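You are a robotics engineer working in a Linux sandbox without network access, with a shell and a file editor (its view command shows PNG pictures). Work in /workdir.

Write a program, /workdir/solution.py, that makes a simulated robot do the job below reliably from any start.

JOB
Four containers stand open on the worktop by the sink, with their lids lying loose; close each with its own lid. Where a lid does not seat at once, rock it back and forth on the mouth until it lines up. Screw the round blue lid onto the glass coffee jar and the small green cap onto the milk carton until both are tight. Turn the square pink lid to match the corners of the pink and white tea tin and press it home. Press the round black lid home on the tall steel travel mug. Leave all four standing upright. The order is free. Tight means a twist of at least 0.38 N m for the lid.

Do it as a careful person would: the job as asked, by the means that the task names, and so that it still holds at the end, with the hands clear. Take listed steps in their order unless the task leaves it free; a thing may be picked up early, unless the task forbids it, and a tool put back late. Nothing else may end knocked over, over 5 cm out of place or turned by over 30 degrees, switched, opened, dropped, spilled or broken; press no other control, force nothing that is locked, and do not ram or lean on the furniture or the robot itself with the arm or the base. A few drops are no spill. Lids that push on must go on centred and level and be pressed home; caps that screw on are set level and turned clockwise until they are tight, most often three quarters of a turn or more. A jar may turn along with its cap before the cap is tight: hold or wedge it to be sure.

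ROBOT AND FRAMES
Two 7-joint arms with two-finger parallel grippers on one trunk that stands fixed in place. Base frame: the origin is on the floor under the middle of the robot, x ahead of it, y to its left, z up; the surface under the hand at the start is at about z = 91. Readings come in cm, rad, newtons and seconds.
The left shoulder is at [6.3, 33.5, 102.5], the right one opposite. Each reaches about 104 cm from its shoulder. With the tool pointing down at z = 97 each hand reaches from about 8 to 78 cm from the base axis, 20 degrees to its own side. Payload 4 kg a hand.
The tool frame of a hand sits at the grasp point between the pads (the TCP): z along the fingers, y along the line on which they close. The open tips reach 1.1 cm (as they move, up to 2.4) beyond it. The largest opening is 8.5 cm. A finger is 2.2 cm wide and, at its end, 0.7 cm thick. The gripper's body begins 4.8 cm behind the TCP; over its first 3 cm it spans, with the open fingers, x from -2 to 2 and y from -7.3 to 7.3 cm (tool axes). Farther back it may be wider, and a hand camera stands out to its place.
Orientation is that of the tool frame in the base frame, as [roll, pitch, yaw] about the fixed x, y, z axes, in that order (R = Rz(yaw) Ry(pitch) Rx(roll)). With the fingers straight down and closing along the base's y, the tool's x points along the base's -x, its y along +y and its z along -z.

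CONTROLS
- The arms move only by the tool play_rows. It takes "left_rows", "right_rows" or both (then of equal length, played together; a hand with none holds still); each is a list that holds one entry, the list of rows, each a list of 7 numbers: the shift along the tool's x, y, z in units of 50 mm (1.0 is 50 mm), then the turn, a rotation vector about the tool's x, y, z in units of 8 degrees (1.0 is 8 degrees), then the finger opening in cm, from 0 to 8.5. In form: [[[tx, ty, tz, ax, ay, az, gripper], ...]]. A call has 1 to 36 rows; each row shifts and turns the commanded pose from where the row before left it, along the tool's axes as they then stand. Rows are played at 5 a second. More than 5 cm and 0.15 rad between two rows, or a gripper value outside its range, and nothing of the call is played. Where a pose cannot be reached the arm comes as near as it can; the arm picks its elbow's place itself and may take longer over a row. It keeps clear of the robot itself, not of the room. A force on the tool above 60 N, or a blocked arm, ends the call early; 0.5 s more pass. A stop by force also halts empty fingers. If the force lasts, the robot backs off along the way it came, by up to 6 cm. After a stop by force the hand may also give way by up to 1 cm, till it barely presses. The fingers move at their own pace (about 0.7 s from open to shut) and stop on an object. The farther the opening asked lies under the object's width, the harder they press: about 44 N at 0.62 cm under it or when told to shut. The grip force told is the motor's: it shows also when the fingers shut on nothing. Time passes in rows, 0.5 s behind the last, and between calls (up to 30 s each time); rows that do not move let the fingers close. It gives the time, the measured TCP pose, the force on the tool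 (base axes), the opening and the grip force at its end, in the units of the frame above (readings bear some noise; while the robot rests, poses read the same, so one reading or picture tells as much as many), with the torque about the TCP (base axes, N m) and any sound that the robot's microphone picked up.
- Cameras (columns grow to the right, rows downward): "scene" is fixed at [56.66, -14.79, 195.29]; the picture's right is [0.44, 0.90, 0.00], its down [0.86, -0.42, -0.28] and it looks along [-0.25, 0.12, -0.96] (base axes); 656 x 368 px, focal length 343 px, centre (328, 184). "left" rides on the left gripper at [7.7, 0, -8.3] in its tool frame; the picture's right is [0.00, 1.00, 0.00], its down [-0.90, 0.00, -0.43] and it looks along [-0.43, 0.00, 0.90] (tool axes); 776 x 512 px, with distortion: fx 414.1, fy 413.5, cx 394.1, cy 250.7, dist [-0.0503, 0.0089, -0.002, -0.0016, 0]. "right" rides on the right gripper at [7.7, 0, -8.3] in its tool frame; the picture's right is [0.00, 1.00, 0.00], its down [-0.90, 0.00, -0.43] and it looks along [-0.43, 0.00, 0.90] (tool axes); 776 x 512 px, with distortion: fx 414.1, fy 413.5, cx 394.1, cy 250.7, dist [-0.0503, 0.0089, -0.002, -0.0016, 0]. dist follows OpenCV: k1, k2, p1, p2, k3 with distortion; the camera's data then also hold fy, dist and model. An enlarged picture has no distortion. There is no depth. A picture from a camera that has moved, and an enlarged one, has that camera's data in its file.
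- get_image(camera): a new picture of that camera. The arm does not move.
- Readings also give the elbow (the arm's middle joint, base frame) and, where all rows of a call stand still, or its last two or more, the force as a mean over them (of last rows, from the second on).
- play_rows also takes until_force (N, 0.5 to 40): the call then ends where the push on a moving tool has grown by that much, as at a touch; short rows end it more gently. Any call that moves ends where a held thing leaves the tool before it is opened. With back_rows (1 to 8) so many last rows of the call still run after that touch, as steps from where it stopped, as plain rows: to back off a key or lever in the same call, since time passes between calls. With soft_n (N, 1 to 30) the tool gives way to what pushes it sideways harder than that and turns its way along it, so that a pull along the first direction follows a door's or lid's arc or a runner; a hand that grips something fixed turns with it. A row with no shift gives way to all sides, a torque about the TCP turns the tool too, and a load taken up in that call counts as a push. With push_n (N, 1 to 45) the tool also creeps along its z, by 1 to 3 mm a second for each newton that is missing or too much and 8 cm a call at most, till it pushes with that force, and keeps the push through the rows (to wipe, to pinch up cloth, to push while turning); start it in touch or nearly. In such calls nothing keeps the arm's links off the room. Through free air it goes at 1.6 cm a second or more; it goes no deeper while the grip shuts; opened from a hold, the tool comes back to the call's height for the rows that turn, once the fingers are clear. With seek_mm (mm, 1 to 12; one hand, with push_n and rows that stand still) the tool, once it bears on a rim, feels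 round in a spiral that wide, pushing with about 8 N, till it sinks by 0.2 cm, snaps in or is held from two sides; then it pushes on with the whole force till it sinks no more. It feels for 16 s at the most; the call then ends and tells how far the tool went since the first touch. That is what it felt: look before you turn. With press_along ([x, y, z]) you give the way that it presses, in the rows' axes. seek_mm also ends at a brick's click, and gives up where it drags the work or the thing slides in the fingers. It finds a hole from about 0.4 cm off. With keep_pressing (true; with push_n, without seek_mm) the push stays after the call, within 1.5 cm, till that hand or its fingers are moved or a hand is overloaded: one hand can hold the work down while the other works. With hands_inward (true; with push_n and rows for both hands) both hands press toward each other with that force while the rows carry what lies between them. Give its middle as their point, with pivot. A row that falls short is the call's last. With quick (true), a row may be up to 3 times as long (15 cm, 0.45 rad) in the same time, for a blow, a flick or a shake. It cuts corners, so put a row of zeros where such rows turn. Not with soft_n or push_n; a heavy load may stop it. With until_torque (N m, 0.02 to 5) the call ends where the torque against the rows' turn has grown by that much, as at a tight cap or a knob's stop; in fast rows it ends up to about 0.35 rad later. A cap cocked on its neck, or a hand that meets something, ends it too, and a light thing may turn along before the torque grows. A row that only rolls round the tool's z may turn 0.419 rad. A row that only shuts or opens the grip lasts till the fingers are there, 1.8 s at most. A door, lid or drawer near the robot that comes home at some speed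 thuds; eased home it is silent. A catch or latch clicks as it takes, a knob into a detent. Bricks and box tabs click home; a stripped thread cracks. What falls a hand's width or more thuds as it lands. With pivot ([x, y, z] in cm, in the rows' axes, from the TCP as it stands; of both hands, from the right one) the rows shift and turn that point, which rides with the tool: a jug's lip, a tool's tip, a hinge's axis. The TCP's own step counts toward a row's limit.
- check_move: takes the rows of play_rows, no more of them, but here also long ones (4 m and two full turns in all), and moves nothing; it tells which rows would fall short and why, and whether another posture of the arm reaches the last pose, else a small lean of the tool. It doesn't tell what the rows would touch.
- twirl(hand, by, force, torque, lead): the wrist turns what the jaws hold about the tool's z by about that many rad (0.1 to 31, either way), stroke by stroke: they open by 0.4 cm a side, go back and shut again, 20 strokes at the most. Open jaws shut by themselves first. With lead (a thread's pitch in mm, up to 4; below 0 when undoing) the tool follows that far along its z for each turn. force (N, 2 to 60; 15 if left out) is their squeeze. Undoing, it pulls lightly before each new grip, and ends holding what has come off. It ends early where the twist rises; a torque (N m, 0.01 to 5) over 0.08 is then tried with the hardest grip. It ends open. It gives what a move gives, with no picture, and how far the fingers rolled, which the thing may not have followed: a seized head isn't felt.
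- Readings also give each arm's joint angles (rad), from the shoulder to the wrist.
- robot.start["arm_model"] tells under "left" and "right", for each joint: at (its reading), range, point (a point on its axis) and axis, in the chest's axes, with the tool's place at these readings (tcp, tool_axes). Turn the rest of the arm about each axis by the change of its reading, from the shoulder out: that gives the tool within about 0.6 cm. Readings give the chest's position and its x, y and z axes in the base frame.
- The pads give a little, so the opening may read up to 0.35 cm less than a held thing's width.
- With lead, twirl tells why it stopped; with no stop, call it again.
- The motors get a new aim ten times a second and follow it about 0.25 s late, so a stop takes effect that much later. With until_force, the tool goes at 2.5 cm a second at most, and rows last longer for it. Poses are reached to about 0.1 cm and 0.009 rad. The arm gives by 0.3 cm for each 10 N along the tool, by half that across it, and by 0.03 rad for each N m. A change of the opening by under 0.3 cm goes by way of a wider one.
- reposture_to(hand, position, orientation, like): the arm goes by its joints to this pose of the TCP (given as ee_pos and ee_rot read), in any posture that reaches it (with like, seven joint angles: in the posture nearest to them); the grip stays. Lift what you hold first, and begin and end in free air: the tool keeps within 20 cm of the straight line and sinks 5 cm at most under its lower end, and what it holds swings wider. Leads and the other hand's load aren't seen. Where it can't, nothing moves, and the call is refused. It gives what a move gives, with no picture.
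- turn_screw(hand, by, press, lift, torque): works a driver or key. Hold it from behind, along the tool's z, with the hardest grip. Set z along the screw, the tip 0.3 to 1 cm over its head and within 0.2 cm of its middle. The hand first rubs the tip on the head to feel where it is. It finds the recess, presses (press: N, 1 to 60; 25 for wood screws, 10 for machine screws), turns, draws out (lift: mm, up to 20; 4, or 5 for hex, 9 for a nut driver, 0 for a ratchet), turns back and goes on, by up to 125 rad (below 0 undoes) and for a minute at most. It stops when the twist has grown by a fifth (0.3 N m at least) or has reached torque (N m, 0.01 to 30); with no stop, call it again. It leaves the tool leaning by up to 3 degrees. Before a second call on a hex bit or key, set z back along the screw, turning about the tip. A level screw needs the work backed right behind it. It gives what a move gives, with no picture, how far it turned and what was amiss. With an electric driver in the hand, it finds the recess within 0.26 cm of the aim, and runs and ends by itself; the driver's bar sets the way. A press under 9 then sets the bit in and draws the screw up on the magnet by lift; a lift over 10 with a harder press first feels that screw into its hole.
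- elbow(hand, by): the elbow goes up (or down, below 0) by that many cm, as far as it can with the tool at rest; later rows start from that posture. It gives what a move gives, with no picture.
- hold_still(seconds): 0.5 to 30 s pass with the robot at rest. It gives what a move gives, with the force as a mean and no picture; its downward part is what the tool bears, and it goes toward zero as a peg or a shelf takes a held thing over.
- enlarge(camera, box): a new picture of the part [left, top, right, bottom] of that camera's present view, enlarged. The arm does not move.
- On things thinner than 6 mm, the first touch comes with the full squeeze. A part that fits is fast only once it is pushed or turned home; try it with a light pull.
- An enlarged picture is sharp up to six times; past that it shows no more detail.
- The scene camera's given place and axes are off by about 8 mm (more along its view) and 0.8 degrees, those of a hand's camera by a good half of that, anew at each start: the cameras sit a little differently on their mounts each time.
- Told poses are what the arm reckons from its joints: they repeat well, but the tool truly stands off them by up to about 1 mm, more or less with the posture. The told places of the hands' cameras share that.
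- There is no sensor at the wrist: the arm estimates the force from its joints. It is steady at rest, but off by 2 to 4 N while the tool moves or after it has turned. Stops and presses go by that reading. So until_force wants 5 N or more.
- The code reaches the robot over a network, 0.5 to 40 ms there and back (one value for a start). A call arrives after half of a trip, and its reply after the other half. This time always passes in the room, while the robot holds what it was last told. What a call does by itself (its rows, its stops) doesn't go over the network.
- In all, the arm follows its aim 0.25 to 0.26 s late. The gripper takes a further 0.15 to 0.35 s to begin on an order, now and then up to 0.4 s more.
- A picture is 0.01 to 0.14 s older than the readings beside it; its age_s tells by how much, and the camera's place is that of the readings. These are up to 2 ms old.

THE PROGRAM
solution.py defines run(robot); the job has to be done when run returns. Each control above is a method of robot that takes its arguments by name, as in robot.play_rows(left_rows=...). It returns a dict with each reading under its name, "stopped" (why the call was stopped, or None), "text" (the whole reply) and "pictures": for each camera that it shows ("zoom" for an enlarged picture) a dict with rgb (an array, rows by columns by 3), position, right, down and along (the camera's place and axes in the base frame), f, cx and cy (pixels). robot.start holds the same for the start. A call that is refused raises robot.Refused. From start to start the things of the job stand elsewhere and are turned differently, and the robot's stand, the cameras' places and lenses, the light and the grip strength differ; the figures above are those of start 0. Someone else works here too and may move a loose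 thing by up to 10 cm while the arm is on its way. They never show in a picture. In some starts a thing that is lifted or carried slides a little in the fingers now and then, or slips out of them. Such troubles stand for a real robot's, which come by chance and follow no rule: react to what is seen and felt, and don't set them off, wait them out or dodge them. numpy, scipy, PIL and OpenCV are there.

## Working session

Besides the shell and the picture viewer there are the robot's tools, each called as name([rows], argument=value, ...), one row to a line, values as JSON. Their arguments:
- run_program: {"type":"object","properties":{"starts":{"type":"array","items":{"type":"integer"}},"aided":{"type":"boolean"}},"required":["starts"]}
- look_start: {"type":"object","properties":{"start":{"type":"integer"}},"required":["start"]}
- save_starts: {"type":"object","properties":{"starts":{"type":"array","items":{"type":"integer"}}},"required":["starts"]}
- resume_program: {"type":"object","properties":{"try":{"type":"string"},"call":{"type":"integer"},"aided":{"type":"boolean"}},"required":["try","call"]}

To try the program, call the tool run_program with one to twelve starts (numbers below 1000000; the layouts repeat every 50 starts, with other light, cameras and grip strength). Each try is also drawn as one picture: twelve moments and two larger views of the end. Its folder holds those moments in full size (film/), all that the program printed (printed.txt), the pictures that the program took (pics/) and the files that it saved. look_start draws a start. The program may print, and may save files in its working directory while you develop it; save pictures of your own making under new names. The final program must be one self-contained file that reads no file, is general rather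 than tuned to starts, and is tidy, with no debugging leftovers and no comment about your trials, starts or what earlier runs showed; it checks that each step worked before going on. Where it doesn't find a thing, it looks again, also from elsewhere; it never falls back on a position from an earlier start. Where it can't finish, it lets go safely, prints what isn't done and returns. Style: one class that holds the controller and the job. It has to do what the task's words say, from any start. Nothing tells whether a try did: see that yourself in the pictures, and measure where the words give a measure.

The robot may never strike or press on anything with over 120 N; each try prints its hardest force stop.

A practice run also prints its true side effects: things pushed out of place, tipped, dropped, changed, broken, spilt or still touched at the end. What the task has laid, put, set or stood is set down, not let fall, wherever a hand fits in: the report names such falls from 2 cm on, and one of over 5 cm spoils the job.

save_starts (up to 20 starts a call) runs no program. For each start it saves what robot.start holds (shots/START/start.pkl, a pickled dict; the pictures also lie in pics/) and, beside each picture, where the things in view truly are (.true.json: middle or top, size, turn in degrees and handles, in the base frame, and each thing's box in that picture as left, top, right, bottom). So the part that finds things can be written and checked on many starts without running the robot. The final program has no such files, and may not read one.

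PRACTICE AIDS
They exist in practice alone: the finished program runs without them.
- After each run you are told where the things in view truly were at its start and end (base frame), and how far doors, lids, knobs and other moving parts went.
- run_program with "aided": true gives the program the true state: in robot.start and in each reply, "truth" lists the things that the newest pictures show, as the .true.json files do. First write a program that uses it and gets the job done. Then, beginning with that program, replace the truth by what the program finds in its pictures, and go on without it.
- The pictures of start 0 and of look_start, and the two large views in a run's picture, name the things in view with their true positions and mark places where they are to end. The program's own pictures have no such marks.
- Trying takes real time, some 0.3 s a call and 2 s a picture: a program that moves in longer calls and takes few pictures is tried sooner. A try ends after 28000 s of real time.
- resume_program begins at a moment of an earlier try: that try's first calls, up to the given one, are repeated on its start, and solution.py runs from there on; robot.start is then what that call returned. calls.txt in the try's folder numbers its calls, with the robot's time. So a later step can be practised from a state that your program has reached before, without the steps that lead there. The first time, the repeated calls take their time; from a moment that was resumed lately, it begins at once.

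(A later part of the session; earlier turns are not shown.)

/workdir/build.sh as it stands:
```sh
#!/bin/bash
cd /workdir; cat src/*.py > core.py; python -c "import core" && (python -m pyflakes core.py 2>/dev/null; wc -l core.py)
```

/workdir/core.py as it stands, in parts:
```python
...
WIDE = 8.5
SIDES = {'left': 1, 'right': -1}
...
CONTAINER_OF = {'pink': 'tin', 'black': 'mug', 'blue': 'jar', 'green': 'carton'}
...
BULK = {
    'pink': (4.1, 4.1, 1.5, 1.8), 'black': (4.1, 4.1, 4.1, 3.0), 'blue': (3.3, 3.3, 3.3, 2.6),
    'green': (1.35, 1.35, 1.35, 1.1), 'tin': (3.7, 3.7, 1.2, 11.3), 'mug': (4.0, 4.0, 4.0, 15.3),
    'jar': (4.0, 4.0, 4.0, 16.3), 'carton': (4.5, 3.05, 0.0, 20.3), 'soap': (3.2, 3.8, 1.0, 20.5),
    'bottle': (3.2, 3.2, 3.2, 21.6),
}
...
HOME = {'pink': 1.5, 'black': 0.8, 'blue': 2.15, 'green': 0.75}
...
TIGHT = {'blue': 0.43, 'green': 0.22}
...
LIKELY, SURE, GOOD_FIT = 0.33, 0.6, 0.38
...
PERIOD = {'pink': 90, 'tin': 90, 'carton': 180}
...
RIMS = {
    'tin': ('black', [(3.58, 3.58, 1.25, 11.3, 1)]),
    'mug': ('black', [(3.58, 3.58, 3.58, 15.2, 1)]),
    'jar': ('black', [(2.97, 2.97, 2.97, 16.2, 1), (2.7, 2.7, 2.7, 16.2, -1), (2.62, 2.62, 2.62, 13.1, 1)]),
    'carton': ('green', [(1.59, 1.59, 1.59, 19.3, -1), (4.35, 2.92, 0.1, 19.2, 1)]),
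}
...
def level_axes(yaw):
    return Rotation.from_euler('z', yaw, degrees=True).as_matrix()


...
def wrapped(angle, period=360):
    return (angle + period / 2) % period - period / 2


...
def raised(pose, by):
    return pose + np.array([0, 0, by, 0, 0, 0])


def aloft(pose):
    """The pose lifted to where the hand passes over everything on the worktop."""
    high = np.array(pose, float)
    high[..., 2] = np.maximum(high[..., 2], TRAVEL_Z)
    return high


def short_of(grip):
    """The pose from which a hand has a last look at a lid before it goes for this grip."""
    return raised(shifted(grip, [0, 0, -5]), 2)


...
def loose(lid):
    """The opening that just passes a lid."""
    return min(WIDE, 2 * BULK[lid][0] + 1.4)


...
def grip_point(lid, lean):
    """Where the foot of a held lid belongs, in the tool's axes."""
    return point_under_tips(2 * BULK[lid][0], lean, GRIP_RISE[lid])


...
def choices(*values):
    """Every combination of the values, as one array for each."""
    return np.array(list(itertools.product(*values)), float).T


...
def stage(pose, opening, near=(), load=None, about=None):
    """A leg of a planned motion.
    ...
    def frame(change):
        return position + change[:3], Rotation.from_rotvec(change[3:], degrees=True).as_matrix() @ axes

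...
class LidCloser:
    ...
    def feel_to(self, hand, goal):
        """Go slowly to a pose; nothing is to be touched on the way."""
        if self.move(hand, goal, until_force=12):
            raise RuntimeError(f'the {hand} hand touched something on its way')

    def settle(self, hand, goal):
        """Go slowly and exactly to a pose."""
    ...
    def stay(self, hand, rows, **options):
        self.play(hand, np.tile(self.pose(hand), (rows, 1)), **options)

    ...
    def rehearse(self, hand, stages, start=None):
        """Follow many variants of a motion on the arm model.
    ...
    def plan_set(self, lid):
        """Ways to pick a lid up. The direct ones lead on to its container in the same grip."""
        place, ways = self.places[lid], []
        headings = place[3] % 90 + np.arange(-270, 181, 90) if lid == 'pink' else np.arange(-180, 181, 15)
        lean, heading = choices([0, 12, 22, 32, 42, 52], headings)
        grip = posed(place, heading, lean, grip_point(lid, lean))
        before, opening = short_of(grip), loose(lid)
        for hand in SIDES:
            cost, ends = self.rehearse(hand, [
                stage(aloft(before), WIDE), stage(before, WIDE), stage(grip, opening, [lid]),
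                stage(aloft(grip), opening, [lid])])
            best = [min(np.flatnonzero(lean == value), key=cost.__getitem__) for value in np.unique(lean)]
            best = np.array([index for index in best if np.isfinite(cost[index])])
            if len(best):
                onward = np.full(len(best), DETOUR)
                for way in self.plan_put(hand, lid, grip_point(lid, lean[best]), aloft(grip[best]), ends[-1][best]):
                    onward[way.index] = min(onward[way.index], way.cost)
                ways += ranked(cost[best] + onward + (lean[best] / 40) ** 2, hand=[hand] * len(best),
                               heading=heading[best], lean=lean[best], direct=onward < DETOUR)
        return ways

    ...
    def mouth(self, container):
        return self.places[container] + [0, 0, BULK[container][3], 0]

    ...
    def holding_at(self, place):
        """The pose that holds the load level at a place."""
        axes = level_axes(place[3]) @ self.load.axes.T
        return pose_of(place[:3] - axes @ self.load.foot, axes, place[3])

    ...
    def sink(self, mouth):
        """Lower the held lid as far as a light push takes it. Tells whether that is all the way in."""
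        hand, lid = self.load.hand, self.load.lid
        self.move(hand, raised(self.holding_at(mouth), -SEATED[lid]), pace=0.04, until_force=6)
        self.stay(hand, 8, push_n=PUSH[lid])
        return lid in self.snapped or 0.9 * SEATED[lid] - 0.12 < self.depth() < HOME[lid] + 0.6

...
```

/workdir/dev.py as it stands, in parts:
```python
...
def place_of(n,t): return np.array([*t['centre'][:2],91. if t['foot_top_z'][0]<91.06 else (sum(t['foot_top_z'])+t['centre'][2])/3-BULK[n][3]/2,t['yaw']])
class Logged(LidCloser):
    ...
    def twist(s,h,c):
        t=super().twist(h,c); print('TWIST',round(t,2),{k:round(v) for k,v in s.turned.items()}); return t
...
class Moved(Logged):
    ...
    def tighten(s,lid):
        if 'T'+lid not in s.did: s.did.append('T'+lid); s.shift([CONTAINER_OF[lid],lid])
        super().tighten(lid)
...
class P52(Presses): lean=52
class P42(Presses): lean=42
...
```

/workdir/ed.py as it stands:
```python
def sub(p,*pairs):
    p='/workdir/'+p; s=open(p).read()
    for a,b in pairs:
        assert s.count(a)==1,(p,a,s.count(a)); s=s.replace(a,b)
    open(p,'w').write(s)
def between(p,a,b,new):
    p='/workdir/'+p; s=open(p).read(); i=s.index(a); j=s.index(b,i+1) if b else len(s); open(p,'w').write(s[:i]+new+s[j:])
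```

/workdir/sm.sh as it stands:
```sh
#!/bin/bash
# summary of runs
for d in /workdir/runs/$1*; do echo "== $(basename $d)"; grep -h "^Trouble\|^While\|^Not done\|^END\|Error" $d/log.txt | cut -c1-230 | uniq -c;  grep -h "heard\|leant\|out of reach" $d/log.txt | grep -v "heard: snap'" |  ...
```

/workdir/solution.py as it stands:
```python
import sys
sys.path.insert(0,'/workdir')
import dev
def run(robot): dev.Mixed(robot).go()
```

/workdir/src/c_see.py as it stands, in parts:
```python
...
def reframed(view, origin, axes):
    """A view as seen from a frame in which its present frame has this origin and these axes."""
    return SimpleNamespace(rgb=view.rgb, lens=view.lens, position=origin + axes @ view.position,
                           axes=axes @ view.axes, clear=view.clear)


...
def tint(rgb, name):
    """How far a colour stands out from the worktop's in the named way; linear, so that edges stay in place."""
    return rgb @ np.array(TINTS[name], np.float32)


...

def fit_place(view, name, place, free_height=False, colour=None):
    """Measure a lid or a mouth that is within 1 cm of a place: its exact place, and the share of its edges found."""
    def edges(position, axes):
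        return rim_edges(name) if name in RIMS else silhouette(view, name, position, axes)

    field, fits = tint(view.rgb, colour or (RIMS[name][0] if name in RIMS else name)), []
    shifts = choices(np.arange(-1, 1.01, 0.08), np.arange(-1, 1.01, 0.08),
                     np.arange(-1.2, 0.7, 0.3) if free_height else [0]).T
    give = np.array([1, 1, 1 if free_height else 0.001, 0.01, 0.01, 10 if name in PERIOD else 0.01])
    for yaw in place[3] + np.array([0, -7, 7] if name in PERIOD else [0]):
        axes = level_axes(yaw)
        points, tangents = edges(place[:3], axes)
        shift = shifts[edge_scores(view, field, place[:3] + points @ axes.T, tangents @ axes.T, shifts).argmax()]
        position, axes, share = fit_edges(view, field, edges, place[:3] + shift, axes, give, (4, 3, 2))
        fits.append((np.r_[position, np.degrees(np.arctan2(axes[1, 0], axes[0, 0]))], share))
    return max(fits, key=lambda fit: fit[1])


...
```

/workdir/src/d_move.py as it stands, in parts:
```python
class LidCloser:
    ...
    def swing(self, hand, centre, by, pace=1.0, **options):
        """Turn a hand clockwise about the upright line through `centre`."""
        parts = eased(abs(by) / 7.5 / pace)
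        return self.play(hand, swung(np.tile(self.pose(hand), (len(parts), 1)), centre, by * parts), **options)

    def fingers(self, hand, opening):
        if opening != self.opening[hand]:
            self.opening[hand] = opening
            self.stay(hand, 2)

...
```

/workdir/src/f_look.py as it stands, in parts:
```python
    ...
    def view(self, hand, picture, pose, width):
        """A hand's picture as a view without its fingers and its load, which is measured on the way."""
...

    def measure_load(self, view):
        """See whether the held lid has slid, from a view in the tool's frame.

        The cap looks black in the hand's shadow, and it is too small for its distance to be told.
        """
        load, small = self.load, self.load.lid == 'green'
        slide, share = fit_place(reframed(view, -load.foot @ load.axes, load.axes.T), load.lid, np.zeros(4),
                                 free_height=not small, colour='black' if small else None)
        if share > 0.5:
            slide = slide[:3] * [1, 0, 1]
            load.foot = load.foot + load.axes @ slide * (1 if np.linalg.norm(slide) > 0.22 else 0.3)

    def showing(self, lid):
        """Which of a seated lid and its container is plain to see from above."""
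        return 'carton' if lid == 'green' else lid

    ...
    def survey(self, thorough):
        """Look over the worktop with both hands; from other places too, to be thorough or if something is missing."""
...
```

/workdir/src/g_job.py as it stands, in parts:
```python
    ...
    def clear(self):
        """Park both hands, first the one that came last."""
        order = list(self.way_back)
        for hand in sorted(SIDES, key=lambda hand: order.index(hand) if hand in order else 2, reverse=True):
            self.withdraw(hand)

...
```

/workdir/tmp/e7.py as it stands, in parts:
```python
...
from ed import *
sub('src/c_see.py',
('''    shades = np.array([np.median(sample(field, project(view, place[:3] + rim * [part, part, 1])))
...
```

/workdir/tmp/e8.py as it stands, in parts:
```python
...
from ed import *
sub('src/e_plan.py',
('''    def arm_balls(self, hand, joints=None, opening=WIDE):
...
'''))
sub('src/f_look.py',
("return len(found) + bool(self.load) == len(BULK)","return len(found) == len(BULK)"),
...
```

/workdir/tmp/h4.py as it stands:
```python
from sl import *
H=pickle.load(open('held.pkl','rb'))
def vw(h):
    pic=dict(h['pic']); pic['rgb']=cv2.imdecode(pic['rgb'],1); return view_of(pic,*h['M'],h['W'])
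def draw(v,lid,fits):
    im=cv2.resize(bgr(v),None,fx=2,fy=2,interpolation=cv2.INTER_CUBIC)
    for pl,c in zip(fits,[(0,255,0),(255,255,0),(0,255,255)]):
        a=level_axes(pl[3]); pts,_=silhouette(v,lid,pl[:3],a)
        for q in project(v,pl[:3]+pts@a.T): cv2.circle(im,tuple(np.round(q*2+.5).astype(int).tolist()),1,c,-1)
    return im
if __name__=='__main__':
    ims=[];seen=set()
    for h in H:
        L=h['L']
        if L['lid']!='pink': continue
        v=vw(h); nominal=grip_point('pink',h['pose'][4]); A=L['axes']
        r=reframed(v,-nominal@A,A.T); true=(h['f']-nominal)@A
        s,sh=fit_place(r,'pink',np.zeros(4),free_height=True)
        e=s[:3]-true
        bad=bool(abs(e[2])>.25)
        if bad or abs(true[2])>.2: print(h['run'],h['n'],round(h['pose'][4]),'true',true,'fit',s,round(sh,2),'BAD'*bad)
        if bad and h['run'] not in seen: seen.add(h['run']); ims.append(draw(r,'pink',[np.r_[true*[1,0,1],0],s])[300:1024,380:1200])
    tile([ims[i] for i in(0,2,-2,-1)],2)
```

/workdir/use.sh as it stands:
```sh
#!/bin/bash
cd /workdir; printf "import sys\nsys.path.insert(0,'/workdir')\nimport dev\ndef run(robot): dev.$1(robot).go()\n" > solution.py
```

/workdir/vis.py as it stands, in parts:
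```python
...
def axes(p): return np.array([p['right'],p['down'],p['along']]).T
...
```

View /workdir/tmp/a.png

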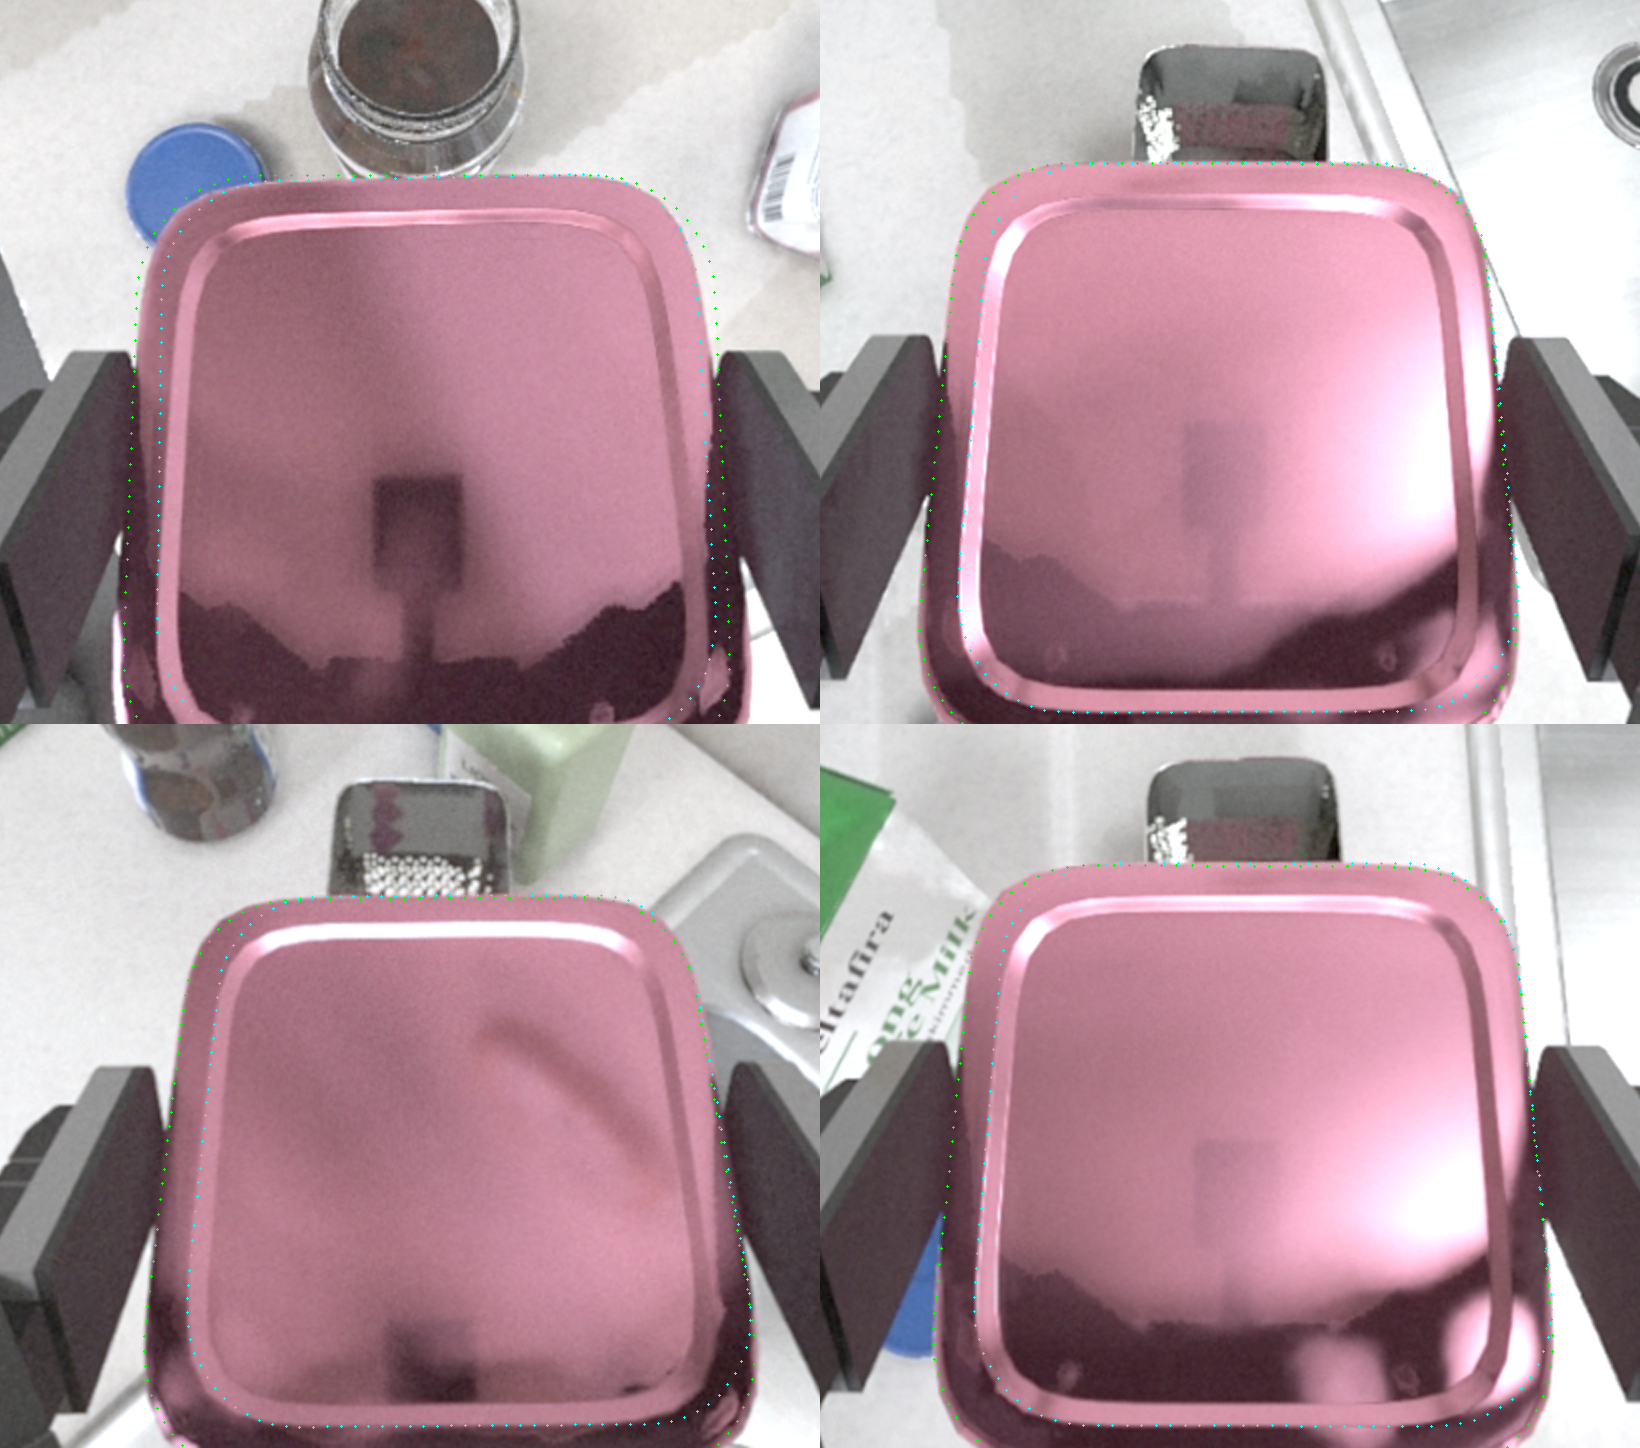

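```bash
cd /workdir && python - <<'E'
from ed import *
sub('src/c_see.py',
("""def fit_place(view, name, place, free_height=False, colour=None):
    \"\"\"Measure a lid or a mouth that is within 1 cm of a place: its exact place, and the share of its edges found.\"\"\"
""","""def fit_place(view, name, place, free_height=False, held=False):
    \"\"\"Measure a lid or a mouth that is within 1 cm of a place: its exact place, and the share of its edges found.

    The pads keep a held lid square and in place along y. The held cap looks black in the hand's shadow.
    \"\"\"
"""),
("""    field, fits = tint(view.rgb, colour or (RIMS[name][0] if name in RIMS else name)), []
    shifts = choices(np.arange(-1, 1.01, 0.08), np.arange(-1, 1.01, 0.08),
                     np.arange(-1.2, 0.7, 0.3) if free_height else [0]).T
""","""    colour = RIMS[name][0] if name in RIMS else 'black' if held and name == 'green' else name
    field, steps, fits = tint(view.rgb, colour), np.arange(-1, 1.01, 0.04 if held else 0.08), []
    shifts = choices(steps, [0] if held else steps, np.arange(-1.2, 0.7, 0.1 if held else 0.3) if free_height else [0]).T
"""),
("[0, -7, 7] if name in PERIOD else [0]","[0, -7, 7] if name in PERIOD and not held else [0]"))
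E
./build.sh; cd tmp; cat > h5.py <<'E'
from h4 import *
E={}
for h in H:
    if h['run'] in('024_start56',): continue
    L=h['L']; lid=L['lid']; v=vw(h); A=L['axes']; nominal=grip_point(lid,h['pose'][4])
    for up in (0,.5):
        if up and lid=='green': up=.25
        nom=nominal+A[:,2]*up
        r=reframed(v,-nom@A,A.T); true=(h['f']-nom)@A
        if true[2]<-1.1: continue
        s,sh=fit_place(r,lid,np.zeros(4),free_height=lid!='green',held=True)
        e=s[:3]-true; E.setdefault((lid,up),[]).append([*e,s[1],sh])
        if (abs(e[2])>.22 and lid!='green') or abs(e[0])>.22 or sh<.5 or abs(s[1])>.1: print(h['run'],h['n'],lid,up,round(h['pose'][4]),'true',true,'tilt',h['tilt'],'fit',s,round(sh,2))
for k,e in E.items(): print(k,len(e),np.mean(e,0),np.std(e,0))
E
python h5.py
```

```text
1605 core.py
016_start0 268 green 0.25 22 true [ 0.33  0.06 -0.55] tilt 3 fit [ 0.16  0.02 -0.    0.  ] 0.39
016_start67 308 green 0.25 32 true [-0.17  0.06 -0.22] tilt 3 fit [-0.05  0.02 -0.    0.  ] 0.49
016_start67 400 green 0.25 42 true [ 0.06  0.01 -0.32] tilt 3 fit [ 0.01  0.04 -0.   -0.  ] 0.47
016_start67 406 green 0.25 42 true [ 0.13  0.01 -0.34] tilt 4 fit [ 0.15 -0.   -0.   -0.  ] 0.49
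018_start67 117 pink 0 32 true [-0.1  -0.03  0.26] tilt 13 fit [-0.09 -0.01 -0.04  1.14] 0.55
018_start67 117 pink 0.5 32 true [-0.1  -0.03 -0.24] tilt 13 fit [-0.09 -0.01 -0.54  1.15] 0.55
018_start67 120 pink 0 32 true [-0.02 -0.03 -0.07] tilt 11 fit [-0.03  0.01 -0.34  0.12] 0.52
018_start67 120 pink 0.5 32 true [-0.02 -0.03 -0.57] tilt 11 fit [-0.03  0.01 -0.84  0.12] 0.52
019_start50 324 blue 0 12 true [ 0.02  0.04 -0.09] tilt 0 fit [ 0.08  0.01  0.14 -0.  ] 0.64
019_start50 324 blue 0.5 12 true [ 0.02  0.04 -0.59] tilt 0 fit [ 0.08  0.01 -0.36 -0.  ] 0.64
019_start50 498 green 0.25 22 true [ 0.18  0.05 -0.41] tilt 5 fit [ 0.29  0.   -0.   -0.  ] 0.44
025_start60 48 pink 0 22 true [ 0.02 -0.08 -0.06] tilt 0 fit [ 0.09 -0.    0.17 -0.1 ] 0.69
025_start60 48 pink 0.5 22 true [ 0.02 -0.08 -0.56] tilt 0 fit [ 0.09 -0.   -0.33 -0.1 ] 0.69
026_start65 232 blue 0 32 true [-0.11 -0.02  0.14] tilt 3 fit [-0.18 -0.   -0.09  0.  ] 0.64
026_start65 232 blue 0.5 32 true [-0.11 -0.02 -0.36] tilt 3 fit [-0.18 -0.   -0.59  0.  ] 0.64
028_start101 158 blue 0 22 true [-0.32 -0.01  0.04] tilt 0 fit [-0.35  0.   -0.02 -0.  ] 0.46
028_start101 158 blue 0.5 22 true [-0.32 -0.01 -0.46] tilt 0 fit [-0.35  0.   -0.52 -0.  ] 0.46
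('pink', 0) 108 [-0.01 -0.01  0.06  0.    0.73] [0.05 0.05 0.07 0.02 0.06]
('pink', 0.5) 104 [-0.01 -0.01  0.06  0.    0.73] [0.05 0.05 0.07 0.02 0.06]
('black', 0) 102 [-0.   -0.01 -0.01  0.    0.69] [0.05 0.05 0.07 0.01 0.06]
('black', 0.5) 102 [-0.   -0.01 -0.01  0.    0.69] [0.05 0.05 0.07 0.01 0.06]
('blue', 0) 88 [-0.05 -0.01  0.01  0.    0.69] [0.05 0.06 0.1  0.01 0.09]
('blue', 0.5) 88 [-0.05 -0.01  0.01  0.    0.69] [0.05 0.06 0.1  0.01 0.09]
('green', 0) 73 [-0.01 -0.01  0.02  0.    0.84] [0.05 0.06 0.07 0.01 0.12]
('green', 0.25) 73 [ 0.03 -0.01  0.27 -0.    0.79] [0.06 0.06 0.07 0.02 0.19]
```

```bash
cd /workdir && python - <<'E'
from ed import *
sub('src/c_see.py',
("""    field, steps, fits = tint(view.rgb, colour), np.arange(-1, 1.01, 0.04 if held else 0.08), []
    shifts = choices(steps, [0] if held else steps, np.arange(-1.2, 0.7, 0.1 if held else 0.3) if free_height else [0]).T
""","""    field, fits = tint(view.rgb, colour), []
    steps, rises = np.arange(-1, 1.01, 0.04 if held else 0.08), np.arange(-1.2, 0.7, 0.1 if held else 0.3)
    shifts = choices(steps, [0] if held else steps, rises if free_height else [0]).T
"""))
between('src/f_look.py','    def measure_load','    def showing','''    def measure_load(self, view):
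        """See how the held lid has slid, in a view in the tool's frame. The cap is too small to tell its distance."""
        load = self.load
        slide, share = fit_place(reframed(view, -load.foot @ load.axes, load.axes.T), load.lid, np.zeros(4),
                                 free_height=load.lid != 'green', held=True)
        if share > GOOD_FIT:
            slide = slide[:3] * [1, 0, 1]
            load.foot = load.foot + load.axes @ slide * (1 if np.linalg.norm(slide) > 0.22 else 0.3)

''')
sub('src/e_plan.py',
("""        before, opening = short_of(grip), loose(lid)
        for hand in SIDES:
            cost, ends = self.rehearse(hand, [
                stage(aloft(before), WIDE), stage(before, WIDE), stage(grip, opening, [lid]),
                stage(aloft(grip), opening, [lid])])
""","""        before, opening = short_of(grip), loose(lid)
        near = [name for name, under in self.places.items() if np.linalg.norm((under - place)[:2]) < BULK[name][1] + 1]
        for hand in SIDES:
            cost, ends = self.rehearse(hand, [
                stage(aloft(before), WIDE), stage(before, WIDE), stage(grip, opening, near),
                stage(aloft(grip), opening, near)])
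"""))
E
./build.sh; awk 'length>120' core.py
cat >> dev.py <<'E'
class Cocked(Presses):
    """Lets go of each push-on lid once while it is cocked or lies on the rim."""
    def seat(s,mouth,side):
        s.bad=getattr(s,'bad',[]); lid,hand=s.load.lid,s.load.hand
        if lid in s.bad: return super().seat(mouth,side)
        s.bad.append(lid); m=mouth+np.r_[level_axes(mouth[3]+s.side)[:,0]*s.off,0]
        s.feel_to(hand,raised(s.holding_at(m),1.5)); s.settle(hand,raised(s.holding_at(m),.4)); s.sink(m); s.stay(hand,8,push_n=12); return True
class CA(Cocked): side=180; off=.4; lean=42
class CB(Cocked): side=0; off=.4
class CC(Cocked): side=90; off=.5
E
printf "66.0 5.7 P42\n58.2 -14.0 CA\n62.3 9.8 CB\n58.3 6.8 CC\n62.3 -22.3 PCut\n72.1 -0.3 CB\n65.9 -1.1 CA\n61.2 -11.8 P52\n" > tmp/mixed.txt
```

```text
1604 core.py
```

run_program(starts=[24,1,11,18,6,10,19,16], aided=true)

```text
start 24: the program ran to its end; ended at 247 s after 135 calls; force stops 0; side effects: none; picture: runs/032_start24/film.png
truly, at the start (base frame, cm): coffee jar middle [66.0, 5.7, 99.1], turned -5.0 degrees; tea tin middle [53.9, -22.2, 96.6], turned -87.0 degrees; long life milk carton middle [49.0, -8.4, 101.1], turned -20.0 degrees; travel mug middle [78.5, 17.6, 98.6], turned -63.0 degrees; lid middle [38.0, 21.0, 92.5], turned 90.0 degrees; lid middle [40.0, -23.0, 91.9], turned 90.0 degrees; lid middle [38.0, -9.0, 92.3], turned 90.0 degrees; lid middle [38.0, 5.0, 91.5], turned 90.0 degrees
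truly, at the end (base frame, cm): coffee jar middle [66.0, 5.7, 99.1], turned -5.0 degrees; tea tin middle [54.1, -22.2, 96.6], turned -88.0 degrees; long life milk carton middle [49.0, -8.4, 101.1], turned -20.0 degrees; travel mug middle [78.5, 17.6, 98.6], turned -63.0 degrees; lid middle [54.1, -22.2, 101.7], turned 3.0 degrees
truly, parts that move: washing-up liquid pump slides from 0 (shut) to 13 (open) mm: -0 at the start, -0 to -0 on the way, -0 at the end; top left service counter drawer slides from 0 (shut) to 475 (open) mm: 0 at the start, 0 to 0 on the way, 0 at the end; second left service counter drawer slides from 0 (shut) to 475 (open) mm: 0 at the start, 0 to 0 on the way, 0 at the end

start 1: the program ran to its end; ended at 392 s after 212 calls; force stops 0; side effects: none; picture: runs/032_start1/film.png
truly, at the start (base frame, cm): coffee jar middle [58.2, -14.0, 99.1], turned -150.0 degrees; tea tin middle [66.6, -29.8, 96.6], turned -22.0 degrees; long life milk carton middle [55.0, -1.7, 101.1], turned -78.0 degrees; travel mug middle [75.1, 22.8, 98.6], turned -33.0 degrees; lid middle [38.0, 21.0, 92.5], turned 90.0 degrees; lid middle [40.0, -23.0, 91.9], turned 90.0 degrees; lid middle [38.0, -9.0, 92.3], turned 90.0 degrees; lid middle [38.0, 5.0, 91.5], turned 90.0 degrees
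truly, at the end (base frame, cm): coffee jar middle [58.2, -14.0, 99.1], turned -150.0 degrees; tea tin middle [66.7, -29.8, 96.6], turned -22.0 degrees; long life milk carton middle [55.0, -1.7, 101.1], turned -78.0 degrees; travel mug middle [75.1, 22.8, 98.6], turned -33.0 degrees
truly, parts that move: washing-up liquid pump slides from 0 (shut) to 13 (open) mm: -0 at the start, -0 to -0 on the way, -0 at the end; tap spout turns from 0 (shut) to 60 (open) degrees: 0 at the start, 0 to 0 on the way, 0 at the end; top left service counter drawer slides from 0 (shut) to 475 (open) mm: 0 at the start, 0 to 0 on the way, 0 at the end; second left service counter drawer slides from 0 (shut) to 475 (open) mm: 0 at the start, 0 to 0 on the way, 0 at the end

start 11: the program ran to its end; ended at 535 s after 291 calls; force stops 0; side effects: none; picture: runs/032_start11/film.png
truly, at the start (base frame, cm): coffee jar middle [62.3, 9.8, 99.1], turned -64.0 degrees; tea tin middle [57.7, -13.7, 96.6], turned 150.0 degrees; long life milk carton middle [43.9, 7.4, 101.1], turned 157.0 degrees; travel mug middle [59.9, 24.7, 98.6], turned 11.0 degrees; lid middle [33.0, -9.0, 92.3], turned 90.0 degrees; lid middle [33.0, 21.0, 92.5], turned 90.0 degrees; lid middle [35.0, -23.0, 91.9], turned 90.0 degrees; lid middle [33.0, 5.0, 91.5], turned 90.0 degrees; washing-up liquid pump middle [67.5, -20.0, 109.4], slid to -0.0 (shut 0.0, open 1.3); lid middle [72.8, 0.0, 112.0], turned 90.0 degrees; washing-up liquid middle [68.6, -20.0, 98.6], turned 90.0 degrees
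truly, at the end (base frame, cm): coffee jar middle [62.3, 9.8, 99.1], turned -64.0 degrees; tea tin middle [57.8, -13.7, 96.6], turned 150.0 degrees; long life milk carton middle [43.9, 7.4, 101.1], turned 157.0 degrees; travel mug middle [59.9, 24.7, 98.6], turned 11.0 degrees; tap spout middle [70.0, -61.0, 118.2], turned to 0.0 degrees (shut 0.0, open 60.0); lid middle [59.9, 24.7, 107.0], turned -101.0 degrees
truly, parts that move: washing-up liquid pump slides from 0 (shut) to 13 (open) mm: -0 at the start, -0 to -0 on the way, -0 at the end; tap spout turns from 0 (shut) to 60 (open) degrees: 0 at the start, 0 to 0 on the way, 0 at the end; top left service counter drawer slides from 0 (shut) to 475 (open) mm: 0 at the start, 0 to 0 on the way, 0 at the end; second left service counter drawer slides from 0 (shut) to 475 (open) mm: 0 at the start, 0 to 0 on the way, 0 at the end

start 18: the program ran to its end; ended at 516 s after 285 calls; force stops 0; side effects: none; picture: runs/032_start18/film.png
truly, at the start (base frame, cm): coffee jar middle [58.3, 6.8, 99.1], turned -46.0 degrees; tea tin middle [53.6, -26.0, 96.6], turned 7.0 degrees; long life milk carton middle [62.1, -11.3, 101.1], turned 100.0 degrees; travel mug middle [67.0, 20.3, 98.6], turned 111.0 degrees; lid middle [33.0, -9.0, 92.3], turned 90.0 degrees; lid middle [33.0, 21.0, 92.5], turned 90.0 degrees; lid middle [35.0, -23.0, 91.9], turned 90.0 degrees; lid middle [33.0, 5.0, 91.5], turned 90.0 degrees; washing-up liquid pump middle [71.7, -26.1, 109.4], slid to -0.0 (shut 0.0, open 1.3)
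truly, at the end (base frame, cm): coffee jar middle [58.3, 6.8, 99.1], turned -46.0 degrees; tea tin middle [53.8, -25.8, 96.6], turned 8.0 degrees; long life milk carton middle [62.1, -11.3, 101.1], turned 100.0 degrees; travel mug middle [67.0, 20.3, 98.6], turned 110.0 degrees; lid middle [53.8, -25.8, 101.7], turned 8.0 degrees; tap spout middle [70.0, -61.0, 118.2], turned to 0.0 degrees (shut 0.0, open 60.0)
truly, parts that move: washing-up liquid pump slides from 0 (shut) to 13 (open) mm: -0 at the start, -0 to -0 on the way, -0 at the end; tap spout turns from 0 (shut) to 60 (open) degrees: 0 at the start, 0 to 0 on the way, 0 at the end; top left service counter drawer slides from 0 (shut) to 475 (open) mm: 0 at the start, 0 to 0 on the way, 0 at the end; second left service counter drawer slides from 0 (shut) to 475 (open) mm: 0 at the start, 0 to 0 on the way, 0 at the end

start 6: the program ran to its end; ended at 391 s after 227 calls; force stops 0; side effects: none; picture: runs/032_start6/film.png
truly, at the start (base frame, cm): coffee jar middle [62.3, -22.3, 99.1], turned -135.0 degrees; tea tin middle [62.1, -34.3, 96.6], turned 112.0 degrees; long life milk carton middle [47.1, 1.3, 101.1], turned 150.0 degrees; travel mug middle [61.3, 8.6, 98.6], turned -151.0 degrees; lid middle [33.0, -14.0, 92.3], turned 90.0 degrees; lid middle [33.0, 16.0, 92.5], turned 90.0 degrees; lid middle [35.0, -28.0, 91.9], turned 90.0 degrees; lid middle [33.0, 0.0, 91.5], turned 90.0 degrees; washing-up liquid pump middle [71.7, -32.5, 109.4], slid to -0.0 (shut 0.0, open 1.3)
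truly, at the end (base frame, cm): coffee jar middle [62.3, -22.3, 99.1], turned -135.0 degrees; tea tin middle [62.1, -34.4, 96.6], turned 112.0 degrees; long life milk carton middle [47.1, 1.3, 101.1], turned 150.0 degrees; travel mug middle [61.4, 8.6, 98.6], turned -151.0 degrees; lid middle [62.1, -34.3, 101.8], turned 22.0 degrees
truly, parts that move: washing-up liquid pump slides from 0 (shut) to 13 (open) mm: -0 at the start, -0 to -0 on the way, -0 at the end; tap spout turns from 0 (shut) to 60 (open) degrees: 0 at the start, 0 to 0 on the way, 0 at the end; top left service counter drawer slides from 0 (shut) to 475 (open) mm: 0 at the start, 0 to 0 on the way, 0 at the end; second left service counter drawer slides from 0 (shut) to 475 (open) mm: 0 at the start, 0 to 0 on the way, 0 at the end

start 10: the program ran to its end; ended at 754 s after 418 calls; force stops 0; side effects: none; picture: runs/032_start10/film.png
truly, at the start (base frame, cm): coffee jar middle [72.1, -0.3, 99.1], turned -155.0 degrees; tea tin middle [66.2, -34.6, 96.6], turned -63.0 degrees; long life milk carton middle [66.5, -16.3, 101.1], turned -5.0 degrees; travel mug middle [53.8, 1.0, 98.6], turned 80.0 degrees; lid middle [38.0, -14.0, 92.3], turned 90.0 degrees; lid middle [40.0, -28.0, 91.9], turned 90.0 degrees; lid middle [38.0, 0.0, 91.5], turned 90.0 degrees
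truly, at the end (base frame, cm): coffee jar middle [72.1, -0.3, 99.1], turned -155.0 degrees; tea tin middle [66.3, -34.6, 96.6], turned -63.0 degrees; long life milk carton middle [66.5, -16.3, 101.1], turned -5.0 degrees; travel mug middle [53.8, 1.0, 98.6], turned 80.0 degrees
truly, parts that move: washing-up liquid pump slides from 0 (shut) to 13 (open) mm: -0 at the start, -0 to -0 on the way, -0 at the end; tap spout turns from 0 (shut) to 60 (open) degrees: 0 at the start, 0 to 0 on the way, 0 at the end; top left service counter drawer slides from 0 (shut) to 475 (open) mm: 0 at the start, 0 to 0 on the way, 0 at the end; second left service counter drawer slides from 0 (shut) to 475 (open) mm: 0 at the start, 0 to 0 on the way, 0 at the end; tap lever turns from 0 (shut) to 40 (open) degrees: -0 at the start, -0 to -0 on the way, -0 at the end

start 19: the program ran to its end; ended at 384 s after 210 calls; force stops 0; side effects: none; picture: runs/032_start19/film.png
truly, at the start (base frame, cm): coffee jar middle [65.9, -1.1, 99.1], turned -178.0 degrees; tea tin middle [55.0, -23.6, 96.6], turned 52.0 degrees; long life milk carton middle [77.2, 25.7, 101.1], turned 112.0 degrees; travel mug middle [64.5, 25.7, 98.6], turned -101.0 degrees; lid middle [38.0, -9.0, 92.3], turned 90.0 degrees; lid middle [38.0, 21.0, 92.5], turned 90.0 degrees; lid middle [40.0, -23.0, 91.9], turned 90.0 degrees; lid middle [38.0, 5.0, 91.5], turned 90.0 degrees
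truly, at the end (base frame, cm): coffee jar middle [65.9, -1.1, 99.1], turned -178.0 degrees; tea tin middle [55.0, -23.6, 96.6], turned 53.0 degrees; long life milk carton middle [77.2, 25.7, 101.1], turned 112.0 degrees; travel mug middle [64.5, 25.7, 98.6], turned -101.0 degrees; lid middle [55.0, -23.6, 101.7], turned 53.0 degrees
truly, parts that move: washing-up liquid pump slides from 0 (shut) to 13 (open) mm: -0 at the start, -0 to -0 on the way, -0 at the end; tap spout turns from 0 (shut) to 60 (open) degrees: 0 at the start, 0 to 0 on the way, 0 at the end

start 16: the program ran to its end; ended at 273 s after 148 calls; force stops 0; side effects: none; picture: runs/032_start16/film.png
truly, at the start (base frame, cm): coffee jar middle [61.2, -11.8, 99.1], turned 156.0 degrees; tea tin middle [62.6, -28.0, 96.6], turned -134.0 degrees; long life milk carton middle [56.3, 2.8, 101.1], turned -169.0 degrees; travel mug middle [63.9, 18.1, 98.6], turned 59.0 degrees; lid middle [33.0, -9.0, 92.3], turned 90.0 degrees; lid middle [35.0, -23.0, 91.9], turned 90.0 degrees; lid middle [33.0, 21.0, 92.5], turned 90.0 degrees; lid middle [33.0, 5.0, 91.5], turned 90.0 degrees; washing-up liquid pump middle [71.7, -25.3, 109.4], slid to -0.0 (shut 0.0, open 1.3)
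truly, at the end (base frame, cm): coffee jar middle [61.2, -11.8, 99.1], turned 156.0 degrees; tea tin middle [62.7, -28.0, 96.6], turned -134.0 degrees; long life milk carton middle [56.3, 2.8, 101.1], turned -169.0 degrees; travel mug middle [63.9, 18.1, 98.6], turned 59.0 degrees; tap spout middle [70.0, -61.0, 118.2], turned to 0.0 degrees (shut 0.0, open 60.0)
truly, parts that move: washing-up liquid pump slides from 0 (shut) to 13 (open) mm: -0 at the start, -0 to -0 on the way, -0 at the end; tap spout turns from 0 (shut) to 60 (open) degrees: 0 at the start, 0 to 0 on the way, 0 at the end; top left service counter drawer slides from 0 (shut) to 475 (open) mm: 0 at the start, 0 to 0 on the way, 0 at the end; second left service counter drawer slides from 0 (shut) to 475 (open) mm: 0 at the start, 0 to 0 on the way, 0 at the end; tap lever turns from 0 (shut) to 40 (open) degrees: -0 at the start, -0 to -0 on the way, -0 at the end
```

```bash
cd /workdir && ./sm.sh 032 | grep -v "Not done"; for d in runs/032*; do echo $d; grep -h "press [lr] " $d/log.txt | sed 's/\[ */[/g; s/  */ /g; s/ F .* w / /' | cut -c1-220; done
```

```text
== 032_start1
      1 Trouble with the pink lid: it does not go home.
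      1 END closed {'black', 'pink'} real 654 robot 392.1 {'pink': 100.8, 'black': 105.5, 'blue': 91.0, 'green': 91.0}
== 032_start10
      1 Trouble with the pink lid: it does not go home.
      1 Trouble with the black lid: it slipped out of the fingers.
      1 Trouble with the black lid: it does not go home.
      1 END closed {'black', 'pink'} real 1362 robot 753.9 {'pink': 100.8, 'black': 105.5, 'blue': 91.0, 'green': 91.0}
201 354.4 job/close/put/approach/move  black[48.6, 8.1, 92.5]y-63t180z91.0 ['heard: thud', 'stopped in row 7 (left hand): the held thing left the tool; ']
== 032_start11
      1 Trouble with the pink lid: it does not go home.
      1 Trouble with the black lid: it does not go home.
      1 END closed {'pink', 'black'} real 968 robot 534.8 {'pink': 100.8, 'black': 105.5, 'blue': 91.0, 'green': 91.0}
== 032_start16
      1 END closed {'pink', 'black'} real 473 robot 273.2 {'pink': 100.8, 'black': 105.5, 'blue': 91.0, 'green': 91.0}
== 032_start18
      1 Trouble with the pink lid: it does not go home.
      1 Trouble with the black lid: it does not go home.
      1 END closed {'pink', 'black'} real 950 robot 516.4 {'pink': 100.8, 'black': 105.5, 'blue': 91.0, 'green': 91.0}
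== 032_start19
      1 Trouble with the pink lid: it does not go home.
      1 END closed {'pink', 'black'} real 680 robot 383.7 {'pink': 100.8, 'black': 105.5, 'blue': 91.0, 'green': 91.0}
== 032_start24
      1 END closed {'black', 'pink'} real 399 robot 246.8 {'pink': 100.8, 'black': 105.5, 'blue': 91.0, 'green': 91.0}
== 032_start6
      1 Trouble with the pink lid: pretend.
      1 Trouble with the black lid: pretend.
      1 END closed {'pink', 'black'} real 662 robot 390.9 {'pink': 100.9, 'black': 105.5, 'blue': 91.0, 'green': 91.0}
runs/032_start1
58 113.4 job/close/press r [66.1 -30.97 105.78 67.68 43.78 -1.06] 0.53 tin[66.6, -29.8, 96.6]y-22t0z91.0 pink[66.5, -30.3, 102.4]y68t13z100.6 
131 255.2 job/close/press r [66.2 -30.82 105.07 67.79 43.21 -1.15] 0.33 tin[66.7, -29.8, 96.6]y-22t0z91.0 pink[66.7, -29.8, 101.7]y68t0z100.8 ['heard: snap']
186 352.9 job/close/press l [74.08 22.95 110.98 -14.86 45.72 0.42] 0.4 mug[75.1, 22.8, 98.7]y-33t0z91.0 black[75.2, 22.8, 107.0]y163t0z105.5 ['heard: snap']
runs/032_start10
60 113.6 job/close/press r [66. -34.69 106.04 27.35 24.3 -0.71] 0.52 pink[66.7, -34.3, 102.4]y28t13z100.6 
139 258.7 job/close/press r [65.93 -34.68 105.19 27.79 23.09 -0.66] 0.29 pink[66.2, -34.6, 101.7]y-63t0z100.8 ['heard: snap']
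290 539.5 job/close/press r [53.27 1.03 111.54 30.23 24.06 0.34] 0.41 mug[53.8, 1.1, 98.7]y80t0z91.0 black[53.9, 1.1, 107.5]y-53t7z105.4 
294 545.7 job/close/press r [54.83 1.05 111.64 30.2 24.52 0.4 ] 0.35 mug[53.9, 1.1, 98.7]y80t0z91.0 black[53.9, 1.1, 107.5]y-53t7z105.4 
393 715.7 job/close/press l [53.63 1.17 111.18 -44.8 23.72 0.4 ] 0.35 mug[53.9, 1.0, 98.7]y80t0z91.0 black[53.9, 1.0, 107.0]y-53t0z105.5 ['heard: snap']
runs/032_start11
59 114.3 job/close/press r [57.48 -13.49 106.11 -29.8 23.38 1.19] 0.23 tin[57.7, -13.6, 96.6]y150t0z91.0 
135 258.2 job/close/press r [57.49 -13.55 105.2 -30.04 22.29 0.93] 0.32 tin[57.8, -13.7, 96.6]y150t0z91.0 pink[57.8, -13.7, 101.7]y-30t0z100.8 ['heard: snap']
192 356.4 job/close/press l [59.62 24.58 111.49 -14.76 14.21 0.09] 0.27 mug[59.9, 24.7, 98.6]y11t0z91.0 black[60.1, 24.6, 107.5]y151t8z105.4 
265 495.8 job/close/press l [59.58 24.61 111.08 -0.11 12.89 0.03] 0.27 black[59.9, 24.7, 107.0]y-101t0z105.5 ['heard: snap']
runs/032_start16
59 114.0 job/close/press r [61.57 -28.88 104.86 44.86 53.12 -0.78] 0.56 pink[62.7, -28.0, 101.7]y45t0z100.8 ['heard: snap']
122 230.9 job/close/press r [62.53 17.64 110.8 16.02 54.03 0.52] 0.41 mug[63.9, 18.2, 98.7]y59t0z91.0 black[63.9, 18.2, 107.0]y5t0z105.5 ['heard: snap']
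runs/032_start18
57 111.1 job/close/press r [53.48 -26.19 106.04 6.47 13.41 -0.48] 0.36 pink[53.6, -25.3, 102.4]y7t13z100.6 
133 252.0 job/close/press r [53.26 -25.84 105.21 8.32 23.15 -0.24] 0.31 pink[53.7, -25.8, 101.7]y8t0z100.8 ['heard: snap']
187 346.9 job/close/press l [66.5 20.46 111.62 -15.04 24.01 0.45] 0.44 mug[67.0, 20.3, 98.6]y110t0z91.0 black[67.1, 20.4, 107.5]y164t7z105.4 
260 479.1 job/close/press l [66.6 20.35 111.18 0.51 24.29 -0.4 ] 0.36 black[67.1, 20.3, 107.0]y178t0z105.5 ['heard: snap']
runs/032_start19
58 111.9 job/close/press r [54.33 -24.47 105.79 51.91 43.61 -0.61] 0.22 
130 250.6 job/close/press r [54.37 -24.55 105.07 52.51 42.69 -0.53] 0.58 tin[55.1, -23.6, 96.6]y53t0z91.0 pink[55.1, -23.6, 101.7]y53t0z100.8 ['heard: snap']
185 346.3 job/close/press l [63.61 26.31 110.98 -29.57 44.64 0.64] 0.47 black[64.5, 25.7, 107.0]y149t0z105.5 ['heard: snap']
runs/032_start24
55 111.7 job/close/press r [53.03 -22.39 105.05 2.85 42.8 0.24] 0.47 tin[54.1, -22.2, 96.7]y-88t0z91.0 pink[54.2, -22.2, 101.7]y3t0z100.8 ['heard: snap']
109 205.8 job/close/press l [77.53 17.75 111.02 -14.96 44.63 0.23] 0.51 mug[78.6, 17.6, 98.7]y-63t0z91.0 black[78.6, 17.5, 107.1]y165t0z105.5 ['heard: snap']
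runs/032_start6
102 186.7 job/close/press r [61.52 -34.63 105.33 24.11 33.41 -1.32] 0.4 
202 353.4 job/close/press l [60.93 8.59 111.18 -15.26 23.78 0.08] 0.48 mug[61.4, 8.6, 98.6]y-151t0z91.0 black[61.4, 8.6, 107.0]y135t0z105.5 ['heard: snap']
```

```bash
cd /workdir && cat >> dev.py <<'E'
class Check(Logged):
    """After a finished try: true lid heights, and how much farther the screw lids can be turned."""
    crank=False
    def run(s):
        s.heading=dict.fromkeys(SIDES,0.); s.survey(False); T=s.robot.T
        out=lambda *a: print(*a,file=sys.__stdout__)
        out({n:(T[n]['foot_top_z'][0],T[n]['tilt'],round(float(np.linalg.norm(np.subtract(T[n]['centre'],T[c]['centre'])[:2])),1),T[c]['tilt']) for n,c in CONTAINER_OF.items()})
        rel=lambda l:T[l]['yaw']-T[CONTAINER_OF[l]]['yaw']
        for lid in TIGHT:
            s.turned[lid]=400; a=rel(lid); s.tighten(lid); s.clear(); out(lid,'turned on by',wrapped(a-rel(lid)))
    def identify(s,views):
        for n in BULK:
            if n in s.robot.T: s.places[n]=place_of(n,s.robot.T[n])
        s.places['soap'][3]=0; s.seated=set(CONTAINER_OF)
        for l,c in CONTAINER_OF.items(): s.places[l]=s.mouth(c)-[0,0,HOME[l],0]
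        return True
class Crank(Check):
    def screw(s,hand,lid,swing):
        for k in range(8): s.swing(hand,s.places[lid],2.5,pace=.3); print(lid,round(s.twist(hand,s.places[lid]),2),end=' ',file=sys.__stdout__)
        s.fingers(hand,loose(lid)); return 0
E
./use.sh Check
```

```text
(no output)
```

resume_program(try="029_start27", call=379, aided=true)

```text
start 27: the program ran to its end; ended at 862 s after 94 calls; force stops 0; side effects: none; picture: runs/033_start27/film.png
truly, at the start (base frame, cm): coffee jar middle [43.4, -17.6, 99.1], turned 45.0 degrees; tea tin middle [60.3, -19.8, 96.6], turned -56.0 degrees; long life milk carton middle [42.0, -4.9, 101.1], turned -175.0 degrees; travel mug middle [37.5, 15.1, 98.6], turned -94.0 degrees; lid middle [28.0, 16.0, 92.5], turned 90.0 degrees; lid middle [28.0, 0.0, 91.5], turned 90.0 degrees; lid middle [28.0, -14.0, 92.3], turned 90.0 degrees; lid middle [30.0, -28.0, 91.9], turned 90.0 degrees; washing-up liquid pump middle [66.7, -34.5, 109.4], slid to -0.0 (shut 0.0, open 1.3); lid middle [72.0, -14.5, 112.0], turned 90.0 degrees
truly, at the end (base frame, cm): coffee jar middle [43.5, -17.6, 99.1], turned 40.0 degrees; tea tin middle [60.4, -19.8, 96.6], turned -56.0 degrees; long life milk carton middle [42.1, -5.0, 101.1], turned -175.0 degrees; travel mug middle [37.5, 15.1, 98.6], turned -95.0 degrees; lid middle [43.5, -17.6, 106.3], turned 161.0 degrees; lid middle [37.5, 15.1, 107.0], turned 90.0 degrees; washing-up liquid pump middle [66.7, -34.5, 109.4], slid to -0.0 (shut 0.0, open 1.3)
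truly, parts that move: washing-up liquid pump slides from 0 (shut) to 13 (open) mm: -0 at the start, -0 to -0 on the way, -0 at the end; tap spout turns from 0 (shut) to 60 (open) degrees: 0 at the start, 0 to 0 on the way, 0 at the end
{'pink': (100.8, 0, 0.0, 0), 'black': (105.5, 0, 0.0, 0), 'blue': (105.0, 0, 0.0, 0), 'green': (110.5, 0, 0.0, 0)}
blue turned on by 0.0
green turned on by 1.0
```

```bash
cd /workdir && ./use.sh Crank
```

```text
(no output)
```

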